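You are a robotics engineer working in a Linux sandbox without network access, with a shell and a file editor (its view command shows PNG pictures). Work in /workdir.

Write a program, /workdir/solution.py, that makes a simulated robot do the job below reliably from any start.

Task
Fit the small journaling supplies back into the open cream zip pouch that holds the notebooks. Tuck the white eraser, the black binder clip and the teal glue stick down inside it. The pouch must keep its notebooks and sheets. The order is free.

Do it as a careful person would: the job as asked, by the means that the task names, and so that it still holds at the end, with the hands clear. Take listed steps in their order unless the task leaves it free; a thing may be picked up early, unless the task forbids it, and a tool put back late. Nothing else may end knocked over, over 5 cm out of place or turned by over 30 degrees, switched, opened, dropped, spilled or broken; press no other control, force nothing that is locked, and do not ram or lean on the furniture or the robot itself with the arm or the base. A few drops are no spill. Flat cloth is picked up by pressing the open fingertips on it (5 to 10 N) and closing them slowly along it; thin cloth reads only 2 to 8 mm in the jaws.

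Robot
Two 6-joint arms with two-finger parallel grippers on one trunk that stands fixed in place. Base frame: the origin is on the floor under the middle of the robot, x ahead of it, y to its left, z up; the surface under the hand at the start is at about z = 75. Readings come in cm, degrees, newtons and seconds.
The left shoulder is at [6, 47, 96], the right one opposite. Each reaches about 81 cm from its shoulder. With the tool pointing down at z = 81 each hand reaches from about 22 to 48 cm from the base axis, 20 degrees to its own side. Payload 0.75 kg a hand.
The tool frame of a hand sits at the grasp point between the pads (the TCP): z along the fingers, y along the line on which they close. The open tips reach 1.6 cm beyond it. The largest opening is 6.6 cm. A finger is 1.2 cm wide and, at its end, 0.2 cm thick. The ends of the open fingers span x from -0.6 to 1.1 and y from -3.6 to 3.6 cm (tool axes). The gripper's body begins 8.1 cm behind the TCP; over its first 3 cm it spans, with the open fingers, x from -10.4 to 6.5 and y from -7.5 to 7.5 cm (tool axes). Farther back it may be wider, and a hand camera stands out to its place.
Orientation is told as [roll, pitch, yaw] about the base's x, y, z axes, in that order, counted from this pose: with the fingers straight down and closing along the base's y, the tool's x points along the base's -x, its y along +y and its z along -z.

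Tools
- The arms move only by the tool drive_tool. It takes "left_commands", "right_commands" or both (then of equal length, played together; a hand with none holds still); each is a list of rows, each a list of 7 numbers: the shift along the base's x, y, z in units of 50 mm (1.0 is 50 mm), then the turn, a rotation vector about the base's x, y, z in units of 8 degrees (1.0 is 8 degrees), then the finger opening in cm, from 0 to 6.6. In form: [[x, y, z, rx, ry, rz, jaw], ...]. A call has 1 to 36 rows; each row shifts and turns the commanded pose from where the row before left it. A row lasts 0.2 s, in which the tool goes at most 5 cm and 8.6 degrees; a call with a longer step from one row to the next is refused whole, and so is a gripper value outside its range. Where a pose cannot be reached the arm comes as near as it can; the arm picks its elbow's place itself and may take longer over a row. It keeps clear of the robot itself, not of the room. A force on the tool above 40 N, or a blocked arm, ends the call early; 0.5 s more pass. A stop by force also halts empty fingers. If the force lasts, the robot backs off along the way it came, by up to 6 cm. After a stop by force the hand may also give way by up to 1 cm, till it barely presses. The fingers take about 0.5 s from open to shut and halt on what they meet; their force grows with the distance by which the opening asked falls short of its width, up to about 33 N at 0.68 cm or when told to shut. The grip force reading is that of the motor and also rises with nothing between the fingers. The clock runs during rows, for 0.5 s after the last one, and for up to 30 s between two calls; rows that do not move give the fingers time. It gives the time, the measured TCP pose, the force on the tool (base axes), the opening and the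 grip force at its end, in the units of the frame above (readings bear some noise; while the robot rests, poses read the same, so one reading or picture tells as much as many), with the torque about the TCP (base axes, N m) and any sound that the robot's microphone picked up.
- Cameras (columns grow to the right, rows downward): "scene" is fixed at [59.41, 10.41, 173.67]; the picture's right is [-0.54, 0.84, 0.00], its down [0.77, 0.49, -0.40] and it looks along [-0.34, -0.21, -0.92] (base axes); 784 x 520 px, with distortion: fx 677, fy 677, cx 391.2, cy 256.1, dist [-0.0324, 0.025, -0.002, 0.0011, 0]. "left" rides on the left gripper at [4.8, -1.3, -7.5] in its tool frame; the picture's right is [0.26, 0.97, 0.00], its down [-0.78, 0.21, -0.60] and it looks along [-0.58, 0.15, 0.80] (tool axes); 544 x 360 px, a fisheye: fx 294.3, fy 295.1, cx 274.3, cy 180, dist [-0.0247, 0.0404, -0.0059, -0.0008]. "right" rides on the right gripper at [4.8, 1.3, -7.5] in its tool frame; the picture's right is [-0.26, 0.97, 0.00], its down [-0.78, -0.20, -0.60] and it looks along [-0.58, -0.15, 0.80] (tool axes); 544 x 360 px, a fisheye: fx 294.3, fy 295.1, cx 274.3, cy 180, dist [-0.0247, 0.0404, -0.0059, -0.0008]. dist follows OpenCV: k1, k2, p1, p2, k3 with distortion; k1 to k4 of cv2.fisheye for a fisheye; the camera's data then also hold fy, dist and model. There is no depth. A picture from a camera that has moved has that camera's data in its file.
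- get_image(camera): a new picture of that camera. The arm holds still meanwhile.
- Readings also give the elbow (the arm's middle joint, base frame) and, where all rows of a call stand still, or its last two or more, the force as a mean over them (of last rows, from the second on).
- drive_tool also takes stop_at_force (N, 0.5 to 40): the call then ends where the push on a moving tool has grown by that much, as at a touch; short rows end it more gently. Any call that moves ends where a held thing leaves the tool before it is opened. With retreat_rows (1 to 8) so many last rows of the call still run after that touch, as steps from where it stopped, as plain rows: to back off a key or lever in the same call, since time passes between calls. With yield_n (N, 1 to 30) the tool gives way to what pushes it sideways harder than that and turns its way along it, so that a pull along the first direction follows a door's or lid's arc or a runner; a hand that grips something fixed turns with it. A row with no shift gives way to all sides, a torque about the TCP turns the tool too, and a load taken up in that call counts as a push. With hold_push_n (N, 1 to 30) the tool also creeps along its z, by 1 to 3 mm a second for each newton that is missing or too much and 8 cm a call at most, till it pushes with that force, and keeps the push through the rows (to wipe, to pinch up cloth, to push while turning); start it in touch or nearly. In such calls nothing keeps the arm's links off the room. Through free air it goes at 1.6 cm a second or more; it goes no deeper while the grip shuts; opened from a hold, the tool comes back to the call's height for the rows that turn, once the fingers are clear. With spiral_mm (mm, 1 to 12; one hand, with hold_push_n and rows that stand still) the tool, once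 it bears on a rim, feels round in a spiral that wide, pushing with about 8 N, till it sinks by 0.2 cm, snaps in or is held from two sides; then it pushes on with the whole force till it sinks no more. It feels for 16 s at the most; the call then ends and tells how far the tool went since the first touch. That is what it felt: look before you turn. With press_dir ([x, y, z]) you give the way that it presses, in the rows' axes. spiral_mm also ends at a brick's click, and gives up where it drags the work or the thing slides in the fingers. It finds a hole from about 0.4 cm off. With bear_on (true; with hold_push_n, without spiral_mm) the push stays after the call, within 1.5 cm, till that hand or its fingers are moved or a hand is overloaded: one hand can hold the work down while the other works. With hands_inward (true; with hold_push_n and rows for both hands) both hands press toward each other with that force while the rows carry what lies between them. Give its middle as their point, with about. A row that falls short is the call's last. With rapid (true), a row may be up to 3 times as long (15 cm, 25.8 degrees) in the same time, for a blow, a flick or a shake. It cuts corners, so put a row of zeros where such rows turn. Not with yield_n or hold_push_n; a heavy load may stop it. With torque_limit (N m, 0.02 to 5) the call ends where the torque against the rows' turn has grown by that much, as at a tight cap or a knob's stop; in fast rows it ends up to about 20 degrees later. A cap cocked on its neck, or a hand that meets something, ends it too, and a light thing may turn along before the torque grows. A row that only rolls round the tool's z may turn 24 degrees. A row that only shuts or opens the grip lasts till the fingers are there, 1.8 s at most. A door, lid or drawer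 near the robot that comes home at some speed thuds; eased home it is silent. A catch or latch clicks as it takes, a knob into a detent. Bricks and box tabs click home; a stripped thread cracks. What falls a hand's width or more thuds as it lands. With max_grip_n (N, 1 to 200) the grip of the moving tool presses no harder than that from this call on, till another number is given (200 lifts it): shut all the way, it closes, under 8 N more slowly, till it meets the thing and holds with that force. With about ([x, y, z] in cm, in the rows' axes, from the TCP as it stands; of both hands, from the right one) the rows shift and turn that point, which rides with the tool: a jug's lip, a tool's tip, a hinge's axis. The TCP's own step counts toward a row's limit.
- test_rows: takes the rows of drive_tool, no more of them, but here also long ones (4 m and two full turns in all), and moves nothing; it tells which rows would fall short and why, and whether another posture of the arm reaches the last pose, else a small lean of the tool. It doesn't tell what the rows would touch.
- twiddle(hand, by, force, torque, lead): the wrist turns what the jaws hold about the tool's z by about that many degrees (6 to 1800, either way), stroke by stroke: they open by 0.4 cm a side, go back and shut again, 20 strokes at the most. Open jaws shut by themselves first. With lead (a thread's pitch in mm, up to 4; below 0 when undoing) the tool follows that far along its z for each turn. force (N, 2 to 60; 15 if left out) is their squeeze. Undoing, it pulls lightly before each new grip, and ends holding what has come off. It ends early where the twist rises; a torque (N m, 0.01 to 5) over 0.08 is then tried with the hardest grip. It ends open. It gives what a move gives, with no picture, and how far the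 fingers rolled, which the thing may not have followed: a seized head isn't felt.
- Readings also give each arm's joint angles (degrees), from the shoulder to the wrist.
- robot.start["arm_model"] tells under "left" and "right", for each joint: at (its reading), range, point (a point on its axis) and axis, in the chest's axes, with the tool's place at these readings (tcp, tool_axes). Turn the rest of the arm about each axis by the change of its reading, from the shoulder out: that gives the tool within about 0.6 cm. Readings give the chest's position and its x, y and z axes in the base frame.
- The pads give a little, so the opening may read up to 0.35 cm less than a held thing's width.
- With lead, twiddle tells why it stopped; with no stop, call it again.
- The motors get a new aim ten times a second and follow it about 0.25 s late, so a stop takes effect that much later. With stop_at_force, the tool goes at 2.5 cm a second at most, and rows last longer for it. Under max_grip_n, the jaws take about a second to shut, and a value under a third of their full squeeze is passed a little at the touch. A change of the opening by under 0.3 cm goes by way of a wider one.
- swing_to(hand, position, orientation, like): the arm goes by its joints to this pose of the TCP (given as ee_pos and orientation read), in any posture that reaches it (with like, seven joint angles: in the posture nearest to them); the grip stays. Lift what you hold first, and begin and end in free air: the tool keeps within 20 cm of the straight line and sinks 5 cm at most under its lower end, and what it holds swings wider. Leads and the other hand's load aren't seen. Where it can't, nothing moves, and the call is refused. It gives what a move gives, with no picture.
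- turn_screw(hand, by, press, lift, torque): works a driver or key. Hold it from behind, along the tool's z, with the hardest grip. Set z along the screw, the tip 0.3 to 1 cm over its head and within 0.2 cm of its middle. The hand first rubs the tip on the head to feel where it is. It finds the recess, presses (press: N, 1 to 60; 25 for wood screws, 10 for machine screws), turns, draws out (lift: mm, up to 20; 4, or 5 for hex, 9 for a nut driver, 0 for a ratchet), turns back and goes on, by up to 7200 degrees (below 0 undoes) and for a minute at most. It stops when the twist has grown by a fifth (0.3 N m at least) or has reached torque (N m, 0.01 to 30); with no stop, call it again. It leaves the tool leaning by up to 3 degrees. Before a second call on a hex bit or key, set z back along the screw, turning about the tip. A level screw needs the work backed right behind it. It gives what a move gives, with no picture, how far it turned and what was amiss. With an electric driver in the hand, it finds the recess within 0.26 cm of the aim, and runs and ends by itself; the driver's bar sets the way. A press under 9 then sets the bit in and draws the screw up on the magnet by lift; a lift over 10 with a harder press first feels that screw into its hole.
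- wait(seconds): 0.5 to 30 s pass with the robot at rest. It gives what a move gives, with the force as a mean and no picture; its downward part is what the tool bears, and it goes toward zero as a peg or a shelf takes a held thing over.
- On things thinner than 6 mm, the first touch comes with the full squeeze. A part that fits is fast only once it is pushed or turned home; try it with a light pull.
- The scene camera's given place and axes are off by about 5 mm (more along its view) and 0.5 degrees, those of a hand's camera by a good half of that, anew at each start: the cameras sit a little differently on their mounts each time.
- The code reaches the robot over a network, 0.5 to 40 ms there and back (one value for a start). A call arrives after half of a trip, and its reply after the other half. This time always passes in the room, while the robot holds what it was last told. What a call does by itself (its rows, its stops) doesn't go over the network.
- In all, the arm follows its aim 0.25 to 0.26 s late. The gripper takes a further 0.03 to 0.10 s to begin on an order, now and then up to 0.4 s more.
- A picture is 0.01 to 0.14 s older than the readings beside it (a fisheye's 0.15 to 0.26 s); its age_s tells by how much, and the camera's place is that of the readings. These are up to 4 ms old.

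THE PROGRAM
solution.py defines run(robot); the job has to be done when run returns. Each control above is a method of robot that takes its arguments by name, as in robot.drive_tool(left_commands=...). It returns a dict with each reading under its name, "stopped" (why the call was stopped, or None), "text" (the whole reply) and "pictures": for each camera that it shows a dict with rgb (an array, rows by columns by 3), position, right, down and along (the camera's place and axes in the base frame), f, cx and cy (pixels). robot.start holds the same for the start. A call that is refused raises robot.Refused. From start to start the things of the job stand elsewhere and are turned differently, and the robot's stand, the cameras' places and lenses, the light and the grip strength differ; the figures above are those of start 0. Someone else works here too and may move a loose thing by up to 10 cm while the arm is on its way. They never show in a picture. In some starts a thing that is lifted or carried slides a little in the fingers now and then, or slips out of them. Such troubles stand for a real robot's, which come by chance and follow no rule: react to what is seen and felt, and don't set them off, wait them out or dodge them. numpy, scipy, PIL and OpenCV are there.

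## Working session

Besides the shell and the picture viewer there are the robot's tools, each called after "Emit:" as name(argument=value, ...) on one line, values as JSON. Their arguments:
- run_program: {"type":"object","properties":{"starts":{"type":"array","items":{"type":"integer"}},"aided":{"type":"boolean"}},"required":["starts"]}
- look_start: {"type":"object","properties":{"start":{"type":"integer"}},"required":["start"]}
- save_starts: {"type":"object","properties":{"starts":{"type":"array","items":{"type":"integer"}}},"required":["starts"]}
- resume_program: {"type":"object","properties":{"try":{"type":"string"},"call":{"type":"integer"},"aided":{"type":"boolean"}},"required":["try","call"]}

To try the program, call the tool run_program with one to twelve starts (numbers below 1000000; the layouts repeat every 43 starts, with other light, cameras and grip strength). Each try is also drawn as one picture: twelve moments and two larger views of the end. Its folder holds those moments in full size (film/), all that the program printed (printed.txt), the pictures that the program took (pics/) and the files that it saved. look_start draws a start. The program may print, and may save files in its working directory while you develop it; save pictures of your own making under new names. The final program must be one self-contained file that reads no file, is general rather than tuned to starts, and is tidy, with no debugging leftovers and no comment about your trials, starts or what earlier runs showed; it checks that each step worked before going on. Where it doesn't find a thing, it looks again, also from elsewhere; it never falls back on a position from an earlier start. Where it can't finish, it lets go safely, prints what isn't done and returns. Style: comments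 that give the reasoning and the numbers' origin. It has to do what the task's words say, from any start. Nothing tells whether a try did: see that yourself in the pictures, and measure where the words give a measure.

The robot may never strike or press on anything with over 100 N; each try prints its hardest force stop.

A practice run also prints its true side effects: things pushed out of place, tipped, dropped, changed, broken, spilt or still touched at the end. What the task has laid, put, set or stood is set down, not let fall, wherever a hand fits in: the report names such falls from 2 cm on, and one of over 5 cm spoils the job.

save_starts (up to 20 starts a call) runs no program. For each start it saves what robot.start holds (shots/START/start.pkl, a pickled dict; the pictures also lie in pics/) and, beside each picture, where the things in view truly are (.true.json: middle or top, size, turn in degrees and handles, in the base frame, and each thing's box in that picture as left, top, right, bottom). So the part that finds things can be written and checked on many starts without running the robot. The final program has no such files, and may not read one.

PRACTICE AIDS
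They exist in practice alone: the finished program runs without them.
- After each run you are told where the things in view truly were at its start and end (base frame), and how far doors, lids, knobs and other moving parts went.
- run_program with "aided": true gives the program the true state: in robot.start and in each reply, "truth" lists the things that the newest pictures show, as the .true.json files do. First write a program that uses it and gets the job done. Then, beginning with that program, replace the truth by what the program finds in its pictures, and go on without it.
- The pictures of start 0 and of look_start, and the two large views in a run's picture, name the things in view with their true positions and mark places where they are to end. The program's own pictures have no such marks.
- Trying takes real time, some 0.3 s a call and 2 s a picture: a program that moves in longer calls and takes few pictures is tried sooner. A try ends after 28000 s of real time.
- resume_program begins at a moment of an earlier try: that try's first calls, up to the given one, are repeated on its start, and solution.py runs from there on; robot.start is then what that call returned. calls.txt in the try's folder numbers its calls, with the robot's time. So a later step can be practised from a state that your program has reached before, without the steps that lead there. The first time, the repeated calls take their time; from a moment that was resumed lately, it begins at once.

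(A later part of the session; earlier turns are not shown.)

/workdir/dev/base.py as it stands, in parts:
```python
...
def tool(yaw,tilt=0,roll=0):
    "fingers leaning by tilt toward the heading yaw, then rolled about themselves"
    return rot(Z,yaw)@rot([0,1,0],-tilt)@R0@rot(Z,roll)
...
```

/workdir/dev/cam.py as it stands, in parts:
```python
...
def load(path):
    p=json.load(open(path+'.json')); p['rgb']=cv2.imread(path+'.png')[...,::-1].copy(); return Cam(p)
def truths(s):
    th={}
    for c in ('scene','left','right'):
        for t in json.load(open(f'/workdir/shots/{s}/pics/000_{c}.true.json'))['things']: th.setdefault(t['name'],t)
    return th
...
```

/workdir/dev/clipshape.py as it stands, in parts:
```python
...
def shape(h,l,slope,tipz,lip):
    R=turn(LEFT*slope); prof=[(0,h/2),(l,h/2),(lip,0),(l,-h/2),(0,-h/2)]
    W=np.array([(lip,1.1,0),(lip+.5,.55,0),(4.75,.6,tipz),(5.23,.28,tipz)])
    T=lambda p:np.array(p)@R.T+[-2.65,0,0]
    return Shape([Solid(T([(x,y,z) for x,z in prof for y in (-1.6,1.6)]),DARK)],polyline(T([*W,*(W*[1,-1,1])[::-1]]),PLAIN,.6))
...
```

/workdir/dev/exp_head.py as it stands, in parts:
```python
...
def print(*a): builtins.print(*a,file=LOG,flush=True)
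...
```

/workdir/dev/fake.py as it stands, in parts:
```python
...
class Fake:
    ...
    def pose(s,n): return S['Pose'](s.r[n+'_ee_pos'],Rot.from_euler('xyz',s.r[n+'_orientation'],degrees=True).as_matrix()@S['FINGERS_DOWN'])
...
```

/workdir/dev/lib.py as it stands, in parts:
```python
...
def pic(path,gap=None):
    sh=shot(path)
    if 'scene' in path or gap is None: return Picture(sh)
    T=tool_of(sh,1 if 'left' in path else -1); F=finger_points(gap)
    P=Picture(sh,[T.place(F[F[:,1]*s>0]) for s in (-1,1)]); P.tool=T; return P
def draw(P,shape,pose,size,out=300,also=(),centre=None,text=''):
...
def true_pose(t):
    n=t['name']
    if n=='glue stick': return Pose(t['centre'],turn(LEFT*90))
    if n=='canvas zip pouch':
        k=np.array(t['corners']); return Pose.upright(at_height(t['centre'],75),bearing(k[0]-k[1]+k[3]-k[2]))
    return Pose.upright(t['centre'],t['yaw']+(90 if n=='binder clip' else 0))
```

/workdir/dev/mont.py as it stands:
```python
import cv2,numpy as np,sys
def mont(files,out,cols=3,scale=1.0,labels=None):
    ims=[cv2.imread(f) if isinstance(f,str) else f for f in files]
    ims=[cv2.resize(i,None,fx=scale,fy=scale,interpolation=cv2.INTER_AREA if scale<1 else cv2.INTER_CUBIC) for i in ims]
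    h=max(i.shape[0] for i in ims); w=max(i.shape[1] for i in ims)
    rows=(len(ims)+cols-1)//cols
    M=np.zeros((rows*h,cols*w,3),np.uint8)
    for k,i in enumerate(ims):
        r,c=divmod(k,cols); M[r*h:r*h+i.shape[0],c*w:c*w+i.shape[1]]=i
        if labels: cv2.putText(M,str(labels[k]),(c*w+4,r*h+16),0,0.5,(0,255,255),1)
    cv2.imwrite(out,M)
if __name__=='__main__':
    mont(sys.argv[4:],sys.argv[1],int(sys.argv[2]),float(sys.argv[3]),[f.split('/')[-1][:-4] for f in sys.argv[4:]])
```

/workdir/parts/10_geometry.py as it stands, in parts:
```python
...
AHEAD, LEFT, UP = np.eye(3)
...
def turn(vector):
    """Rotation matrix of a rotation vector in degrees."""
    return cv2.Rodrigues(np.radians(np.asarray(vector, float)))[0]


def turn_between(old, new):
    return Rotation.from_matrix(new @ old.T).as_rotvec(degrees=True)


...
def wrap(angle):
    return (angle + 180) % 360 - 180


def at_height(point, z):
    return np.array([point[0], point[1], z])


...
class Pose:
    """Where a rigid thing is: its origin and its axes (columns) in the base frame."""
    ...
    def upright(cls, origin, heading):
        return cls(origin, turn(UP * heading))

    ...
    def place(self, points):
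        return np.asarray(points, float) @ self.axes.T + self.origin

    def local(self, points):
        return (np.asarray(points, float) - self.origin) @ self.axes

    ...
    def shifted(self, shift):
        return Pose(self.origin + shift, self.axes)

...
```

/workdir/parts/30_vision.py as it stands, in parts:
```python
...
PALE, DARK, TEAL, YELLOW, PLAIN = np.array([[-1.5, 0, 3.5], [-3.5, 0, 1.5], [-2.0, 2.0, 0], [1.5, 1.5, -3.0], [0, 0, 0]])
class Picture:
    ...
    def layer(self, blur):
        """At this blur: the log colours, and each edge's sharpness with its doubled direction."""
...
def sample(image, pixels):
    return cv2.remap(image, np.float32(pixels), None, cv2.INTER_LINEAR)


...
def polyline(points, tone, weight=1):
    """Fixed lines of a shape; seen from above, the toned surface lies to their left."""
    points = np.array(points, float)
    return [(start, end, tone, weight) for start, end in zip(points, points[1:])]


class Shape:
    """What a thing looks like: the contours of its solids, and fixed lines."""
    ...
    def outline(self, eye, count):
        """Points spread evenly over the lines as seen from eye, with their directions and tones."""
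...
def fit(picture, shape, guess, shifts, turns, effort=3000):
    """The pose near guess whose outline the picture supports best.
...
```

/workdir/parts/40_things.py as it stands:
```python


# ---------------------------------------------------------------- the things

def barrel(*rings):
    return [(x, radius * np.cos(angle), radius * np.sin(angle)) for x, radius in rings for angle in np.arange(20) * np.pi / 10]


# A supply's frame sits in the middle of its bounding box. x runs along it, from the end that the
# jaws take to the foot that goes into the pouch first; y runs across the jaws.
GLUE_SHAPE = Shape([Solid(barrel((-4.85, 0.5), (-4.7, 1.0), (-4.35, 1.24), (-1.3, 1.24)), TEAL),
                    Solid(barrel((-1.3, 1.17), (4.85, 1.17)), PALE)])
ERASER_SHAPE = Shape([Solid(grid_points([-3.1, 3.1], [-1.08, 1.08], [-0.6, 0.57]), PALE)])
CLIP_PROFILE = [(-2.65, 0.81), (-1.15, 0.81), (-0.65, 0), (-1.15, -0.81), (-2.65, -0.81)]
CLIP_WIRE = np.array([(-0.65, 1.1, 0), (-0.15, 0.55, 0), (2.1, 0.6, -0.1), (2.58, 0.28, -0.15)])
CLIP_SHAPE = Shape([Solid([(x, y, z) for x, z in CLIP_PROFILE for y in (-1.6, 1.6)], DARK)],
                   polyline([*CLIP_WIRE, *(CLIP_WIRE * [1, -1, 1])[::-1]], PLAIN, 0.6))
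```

```bash
cd /workdir; cat >> parts/30_vision.py <<'E'


def proposals(picture, shape, rest, count):
    """The likeliest poses on the whole table for a thing that rests like the pose rest.

    The picture is redrawn as seen from above, and the thing's outline slid over it at each heading."""
    cell, span = 0.3, 40
    points, steps, tones = shape.outline(rest.local(rest.origin + 300 * UP), 150)
    points, steps = rest.place(points)[tones.any(1)], steps[tones.any(1)] @ rest.axes.T
    tones = tones[tones.any(1)]
    ground = np.stack(np.meshgrid(np.arange(18, 85, cell), np.arange(-58, 68, cell), [np.median(points[:, 2])]), -1)[:, :, 0]
    pixels = picture.pixels(ground)
    colours = cv2.GaussianBlur(sample(picture.layer(0.8)[0], pixels), (0, 0), 0.8)
    in_view = cv2.erode(sample(picture.free, pixels), np.ones((5, 5)))
    slopes = {}
    for tone in np.unique(tones, axis=0):
        slope = np.float32(np.gradient(colours @ tone, axis=(1, 0)))
        slopes[tuple(tone)] = slope * in_view / np.sqrt((slope ** 2).sum(0) + 0.15 ** 2)
    headings, scores = np.arange(0, 360, 7.5), []
    for heading in headings:
        cells = np.round((points @ turn(UP * heading).T)[:, 1::-1] / cell).astype(int) + span
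        inward = steps @ turn(UP * (heading + 90)).T / np.linalg.norm(steps, axis=1, keepdims=True)
        score = 0
        for tone, slope in slopes.items():
            for axis in (0, 1):
                kernel = np.zeros((2 * span + 1,) * 2, np.float32)
                np.add.at(kernel, tuple(cells.T), inward[:, axis] * (tones == tone).all(1))
                score = score + cv2.filter2D(slope[axis], -1, kernel, borderType=cv2.BORDER_CONSTANT)
        scores.append(score)
    best = np.max(scores, 0)
    peaks = np.argwhere(best == cv2.dilate(best, np.ones((17, 17))))
    peaks = sorted(map(tuple, peaks), key=lambda peak: -best[peak])[:count]
    return [Pose.upright(at_height(ground[peak], 0), headings[np.argmax([score[peak] for score in scores])]) @ rest for peak in peaks]
E
cat >> parts/40_things.py <<'E'

# The pouch's frame sits on the table under its middle; x runs toward the zip's slider. The rim is
# a pale band 0.55 cm wide round the lens-shaped mouth; the yellow notebook marks the middle.
RIM_HEIGHT, BOOKS_HEIGHT = 13.1, 10.85
RIM_X = [-10.6, -9, -7, -5, -2.5, 0, 2.5, 4.5, 6, 7.3, 8.7]
RIM_LEFT = np.array([RIM_X, [0.46, 0.98, 1.95, 2.52, 2.81, 2.95, 3.18, 3.24, 2.81, 1.74, 0.34], [RIM_HEIGHT] * 11]).T
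RIM_RIGHT = np.array([RIM_X, [0.3, -0.26, -1.72, -2.65, -3.3, -3.58, -3.35, -2.74, -1.88, -0.84, 0.15], [RIM_HEIGHT] * 11]).T


def band(line, outward):
    """Both borders of the rim along one side, the inner one without the ends where the sides meet."""
    across = np.cross(np.gradient(line, axis=0), UP)
    across *= 0.28 / np.linalg.norm(across, axis=1, keepdims=True)
    return polyline(line + across, PALE, 0.8) + polyline((line - across)[-2:0:-1], PALE)


POUCH_SHAPE = Shape(lines=band(RIM_RIGHT, 1) + band(RIM_LEFT[::-1], 1)
                    + polyline([(x, y, BOOKS_HEIGHT) for x, y in ((-7.2, 0.72), (-7.2, -0.55), (7, -0.55))], YELLOW, 0.7)
                    + polyline([(7, 0.72, BOOKS_HEIGHT), (-7.2, 0.72, BOOKS_HEIGHT)], YELLOW, 0.7))
E
cd dev; cat > t_scene.py <<'E'
from lib import *
from multiprocessing import Pool
cv2.setNumThreads(1)
K={'g':('glue stick',GLUE_SHAPE,Pose([0,0,79.85],turn(LEFT*90)),[0]),'e':('eraser',ERASER_SHAPE,Pose([0,0,75.6],np.eye(3)),[0]),
'b':('binder clip',CLIP_SHAPE,Pose([0,0,75.83],np.eye(3)),[0,90,180,270]),'p':('canvas zip pouch',POUCH_SHAPE,Pose([0,0,75.],np.eye(3)),[0,180])}
def job(a):
    k,s=a; n,S,rest,turns=K[k]; P=pic(f'/workdir/shots/{s}/pics/000_scene'); t0=time.time()
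    T={t['name']:t for t in json.load(open(f'/workdir/shots/{s}/pics/000_scene.true.json'))['things']}; g=true_pose(truths(s)[n])
    R=[]
    for i,p in enumerate(proposals(P,S,rest,3 if k=='p' else 6)):
        c=p.place([-1.7,0,0]) if k=='b' else p.origin
        r=max((fit(P,S,Pose(c+turn(UP*h)@(p.origin-c),turn(UP*h)@p.axes),np.eye(3)[:2]*.6,[UP*(15 if k=='b' else 5)],700) for h in turns),key=lambda r:r.quality); R.append((r,i))
    ok=[(r,i) for r,i in R if np.linalg.norm((r.pose.origin-g.origin)[:2])<3]; bad=[r for r,i in R if np.linalg.norm((r.pose.origin-g.origin)[:2])>=3]
    r,i=max(ok,key=lambda t:t[0].quality) if ok else (None,-1); b=max(bad,key=lambda r:r.quality) if bad else None
    dh=0 if not r or k=='g' else wrap(r.pose.heading-g.heading); dh=(dh+90)%180-90 if k=='e' else dh
    im=draw(P,S,r.pose if r else g,{'p':30,'g':14}.get(k,10),200,text=f'{r.quality:.2f} / {b.quality if b else 0:.2f}' if r else 'none')
    return s,n in T,r and round(r.quality,2),i,b and round(b.quality,2),r and np.linalg.norm((r.pose.origin-g.origin)[:2]).round(1),round(dh),round(time.time()-t0,1),im
if __name__=='__main__':
  for k in sys.argv[1]:
    with Pool(2) as p: R=p.map(job,[(k,s) for s in range(60)])
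    good=[r for r in R if r[1] and r[2] and r[2]>(r[4] or 0) and abs(r[6])<25]
    print(k,'visible',sum(r[1] for r in R),'good',len(good),'q',np.percentile([r[2] for r in good],[0,10,50]).round(2),'false',np.percentile([r[4] or 0 for r in R],[50,90,100]).round(2),'err',np.percentile([r[5] for r in good],[50,100]),'dh',np.percentile([abs(r[6]) for r in good],[50,90,100]),'t',np.mean([r[7] for r in R]).round(1))
    bad=[r for r in R if r[1] and not any(r is g for g in good)]
    print('  ',' '.join(f'{r[0]}:q{r[2]} i{r[3]} f{r[4]} dh{r[6]};' for r in bad))
    if bad: mont([r[-1] for r in bad[:21]],f'/workdir/view/{k}.png',7,1,[r[0] for r in bad])
E
OMP_NUM_THREADS=1 python t_scene.py pgeb
```

```text
p visible 60 good 60 q [0.25 0.5  0.55] false [0.19 0.22 0.23] err [0.8 2. ] dh [0. 1. 2.] t 1.1
   
g visible 60 good 60 q [0.36 0.49 0.6 ] false [0.22 0.38 0.45] err [0.75 2.  ] dh [0. 0. 0.] t 0.6
   
e visible 60 good 47 q [0.47 0.59 0.71] false [0.46 0.52 0.58] err [0.8 1.9] dh [0. 1. 2.] t 0.7
   0:qNone i-1 f0.37 dh0; 1:qNone i-1 f0.46 dh0; 4:qNone i-1 f0.47 dh0; 6:qNone i-1 f0.41 dh0; 14:qNone i-1 f0.52 dh0; 17:q0.53 i1 f0.54 dh1; 19:qNone i-1 f0.49 dh0; 31:qNone i-1 f0.53 dh0; 32:qNone i-1 f0.53 dh0; 37:qNone i-1 f0.4 dh0; 41:qNone i-1 f0.5 dh0; 43:qNone i-1 f0.47 dh0; 47:qNone i-1 f0.48 dh0;
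b visible 60 good 20 q [0.31 0.33 0.37] false [0.31 0.36 0.46] err [0.7 1.8] dh [2.5 4.  4. ] t 1.1
   1:q0.29 i5 f0.34 dh2; 2:qNone i-1 f0.32 dh0; 4:q0.29 i2 f0.34 dh1; 5:qNone i-1 f0.3 dh0; 6:qNone i-1 f0.25 dh0; 7:qNone i-1 f0.31 dh0; 8:qNone i-1 f0.36 dh0; 10:qNone i-1 f0.27 dh0; 12:qNone i-1 f0.34 dh0; 13:qNone i-1 f0.36 dh0; 14:qNone i-1 f0.28 dh0; 15:qNone i-1 f0.36 dh0; 16:q0.29 i5 f0.33 dh1; 17:qNone i-1 f0.28 dh0; 19:qNone i-1 f0.29 dh0; 21:q0.35 i0 f0.23 dh179; 22:qNone i-1 f0.34 dh0; 23:q0.31 i4 f0.35 dh-4; 27:q0.35 i0 f0.37 dh3; 29:q0.33 i3 f0.34 dh3; 30:qNone i-1 f0.37 dh0; 32:q0.24 i3 f0.26 dh-4; 33:q0.23 i2 f0.32 dh178; 35:qNone i-1 f0.31 dh0; 36:q0.3 i2 f0.38 dh4; 37:qNone i-1 f0.36 dh0; 38:qNone i-1 f0.34 dh0; 39:qNone i-1 f0.29 dh0; 40:qNone i-1 f0.28 dh0; 43:qNone i-1 f0.36 dh0; 44:q0.19 i4 f0.31 dh-81; 46:q0.26 i2 f0.34 dh-2; 48:q0.3 i2 f0.33 dh176; 51:q0.34 i3 f0.35 dh3; 53:qNone i-1 f0.38 dh0; 54:qNone i-1 f0.28 dh0; 55:q0.23 i3 f0.29 dh3; 56:qNone i-1 f0.28 dh0; 58:qNone i-1 f0.46 dh0; 59:q0.19 i3 f0.26 dh-5;
```

```bash
cd /workdir/dev; cat > t_false.py <<'E'
from lib import *
from t_scene import K
ims=[];lab=[]
n,S,rest,turns=K[sys.argv[1]]
for s in map(int,sys.argv[2:]):
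    P=pic(f'/workdir/shots/{s}/pics/000_scene'); g=true_pose(truths(s)[n])
    r=fit(P,S,g,np.eye(3)[:2]*.8,[UP*5],1500); ims.append(draw(P,S,r.pose,10,180,text=f'{r.quality:.2f}')); lab.append(s)
    for p in proposals(P,S,rest,6): ims.append(draw(P,S,p,10,180,text=f'{p.origin[:2].round()}')); lab.append('')
mont(ims,'/workdir/view/m.png',7,1,lab)
E
python t_false.py b 2 5 6 8 12 14 58
```

```text
(no output)
```

View /workdir/view/m.png

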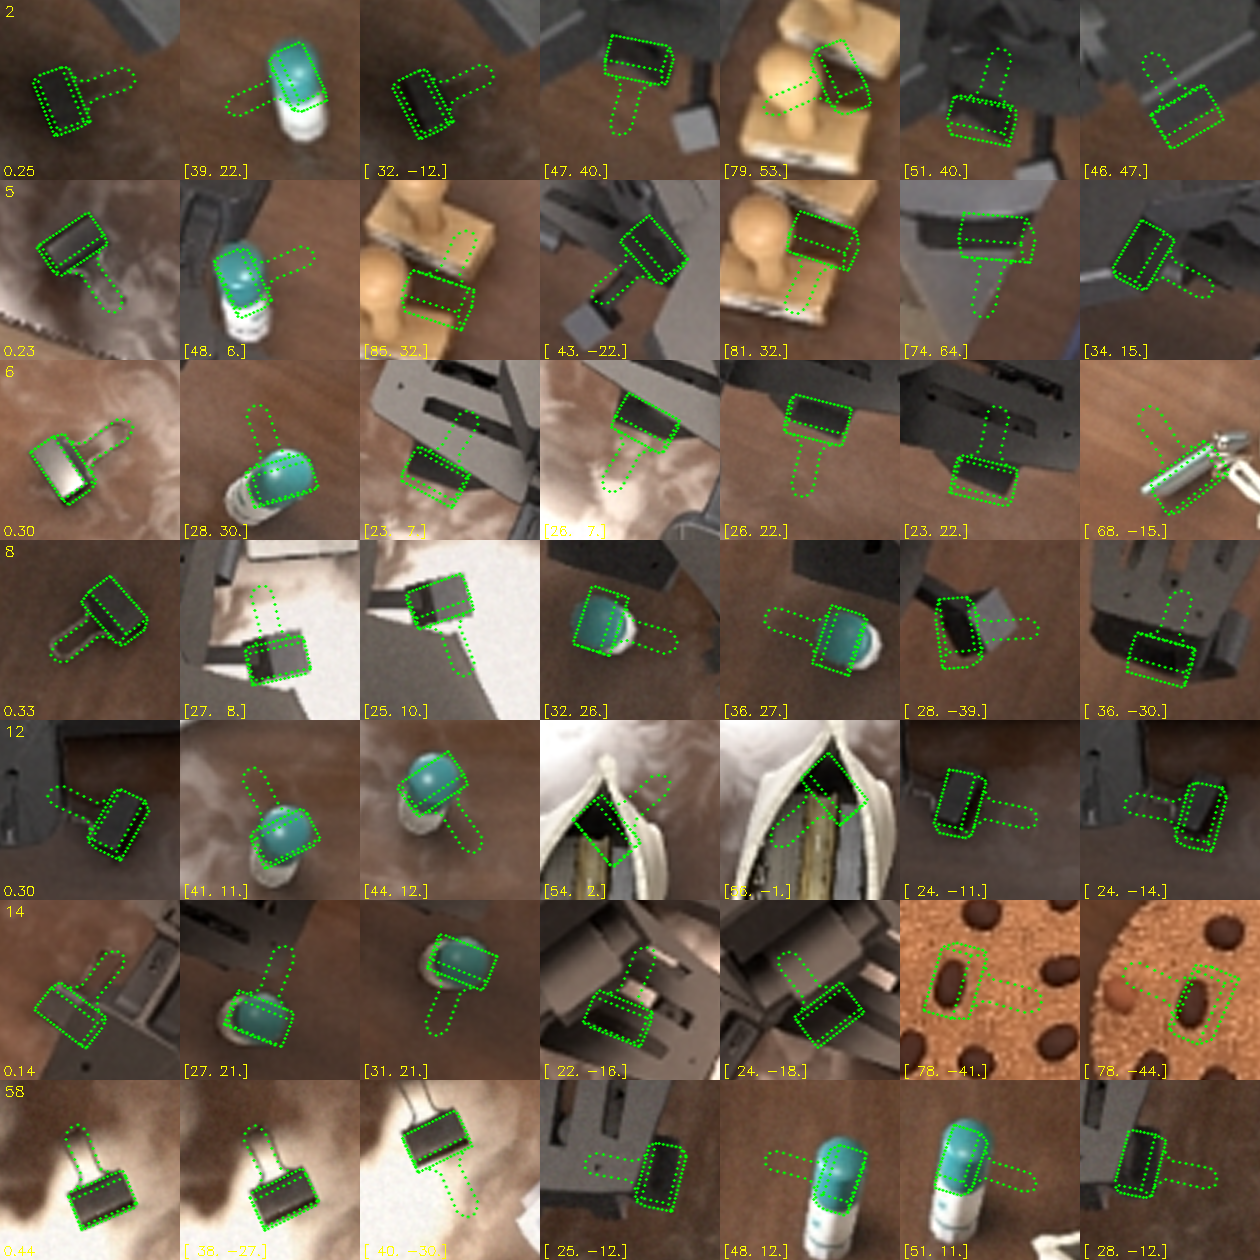

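```bash
cd /workdir/dev; cat > t_pouch.py <<'E'
from lib import *
I=pickle.load(open('/workdir/dev/index.pkl','rb')); seen={}
for f,s,n,d,z,a in I:
    if n[0]=='c' and f.split('/')[3][:3] in('017','016') and a<-.9 and z>101: seen.setdefault((s,f.split('_')[-1],z>106),f)
ims=[];lab=[]
for (s,_,_),f in sorted(seen.items())[:16]:
    P=pic(f,2.3); g=true_pose(truths(s)['canvas zip pouch']); g=g.shifted(np.array([1,-1,.5]))
    C=Pose([0,0,12.5],np.eye(3)); 
    t=time.time(); r=fit(P,POUCH_SHAPE,g,np.eye(3)*1.3,np.diag([2.5,2.5,3.]),4000); t=time.time()-t
    im=draw(P,POUCH_SHAPE,r.pose,25,380,centre=r.pose.place([-1,0,13]),text=f'{(g.local(r.pose.place([0,0,13]))-[-1,1,12.5]).round(1)} {(turn_between(g.axes,r.pose.axes)@g.axes).round()}')
    ims.append(im[40:]); lab.append(f'{s} q{r.quality:.2f} v{r.in_view:.2f} {t:.1f}s')
mont(ims,'/workdir/view/m.png',4,1,lab)
E
python t_pouch.py
```

```text
(no output)
```

View /workdir/view/m.png

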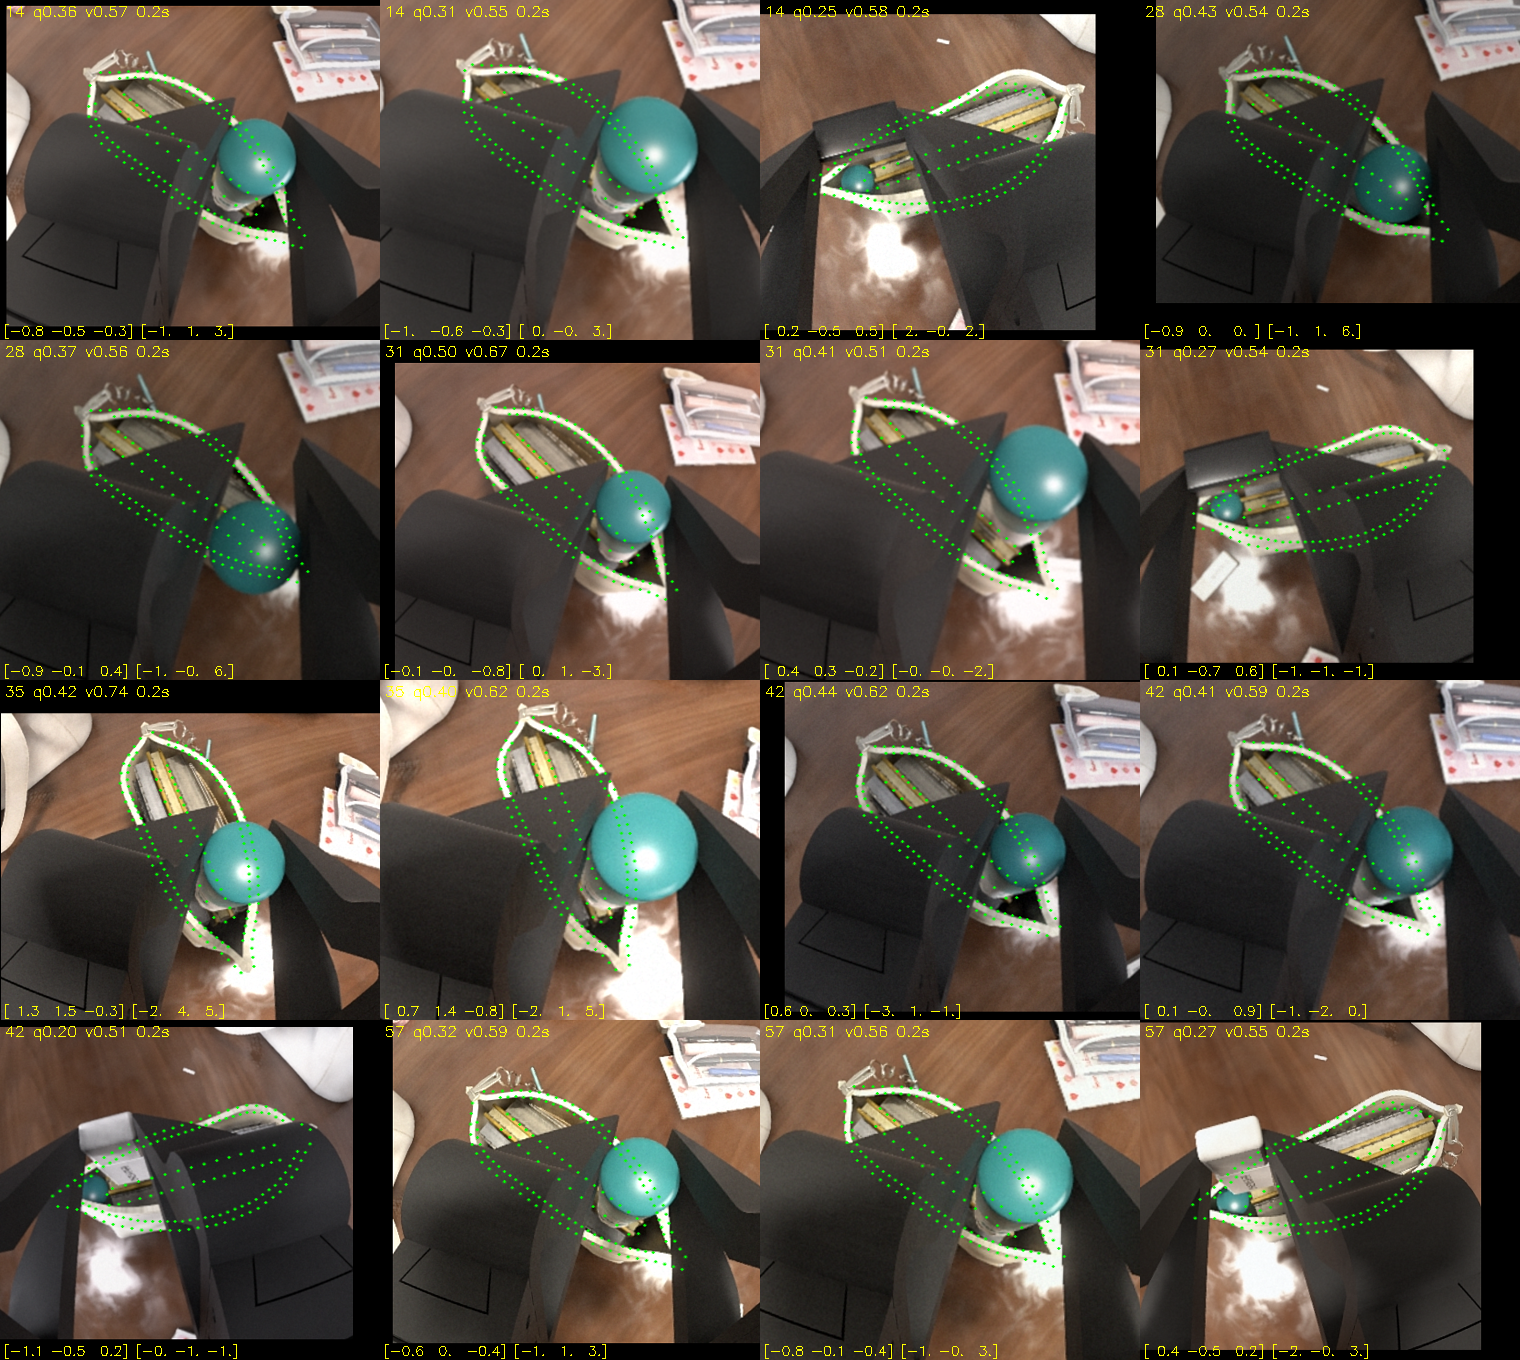

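```bash
cd /workdir/dev; cat > t_mask.py <<'E'
from lib import *
def parts(gap):
    for s in (-1,1):
        yield [(x,s*(gap/2+y),z) for x,y,z in [(-.2,0,1.7),(1.0,0,1.7),(1.0,.3,1.7),(-.2,.3,1.7),(-1.5,0,-6),(2,0,-6),(2,3.2,-4.5),(-1.5,3.2,-4.5)]]
        yield [(.4+2.1*np.cos(a),s*(gap/2+y),-5.9+2.1*np.sin(a)) for a in np.arange(12)*np.pi/6 for y in (.2,4.2)]
ims=[]
for f,gap in (('017_start14/pics/009_left',6.2),('017_start14/pics/022_left',2.08),('017_start14/pics/069_right',3.1),('018_start35/pics/009_left',6.6),('017_start57/pics/022_left',2.2),('017_start42/pics/022_left',2.2)):
    P=pic('/workdir/runs/'+f,gap); im=np.uint8(255*(P.rgb[...,::-1]/255)**.6).copy()
    for p in parts(gap): cv2.polylines(im,[cv2.convexHull(np.int32(P.pixels(P.tool.place(p))))],True,(0,255,0))
    ims.append(im)
mont(ims,'/workdir/view/m.png',3,.9)
E
python t_mask.py
```

```text
Traceback (most recent call last):
  File "/workdir/dev/t_mask.py", line 8, in <module>
    P=pic('/workdir/runs/'+f,gap); im=np.uint8(255*(P.rgb[...,::-1]/255)**.6).copy()
  File "/workdir/dev/lib.py", line 14, in pic
    sh=shot(path)
  File "/workdir/dev/lib.py", line 7, in shot
    p=json.load(open(path+'.json')); p['rgb']=cv2.imread(path+'.png')[...,::-1].copy(); return p
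                ~~~~^^^^^^^^^^^^^^
FileNotFoundError: [Errno 2] No such file or directory: '/workdir/runs/017_start42/pics/022_left.json'
```

View /workdir/view/m.png

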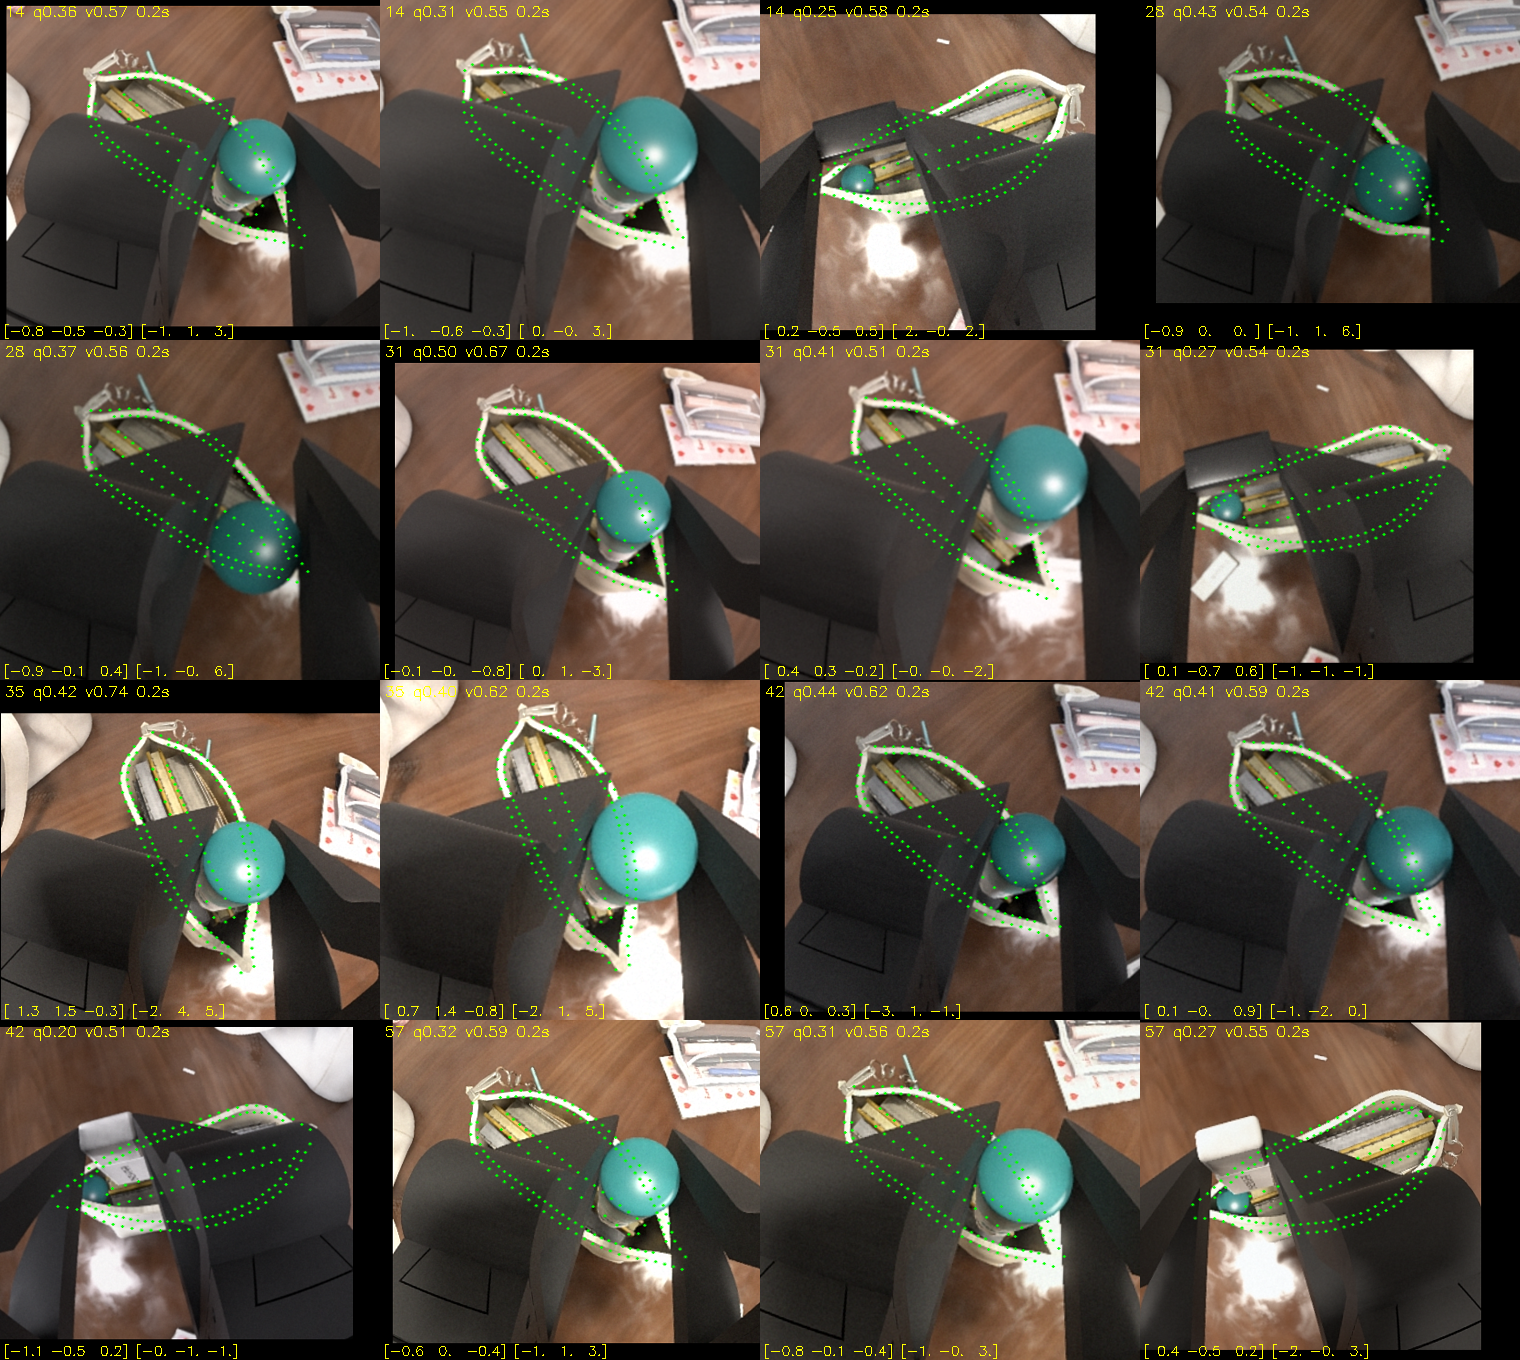

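```bash
cd /workdir/dev; sed -i "s#('017_start42/pics/022_left',2.2)#('018_start35/pics/000_right',6.6)#" t_mask.py && rm ../view/m.png && python t_mask.py
```

```text
(no output)
```

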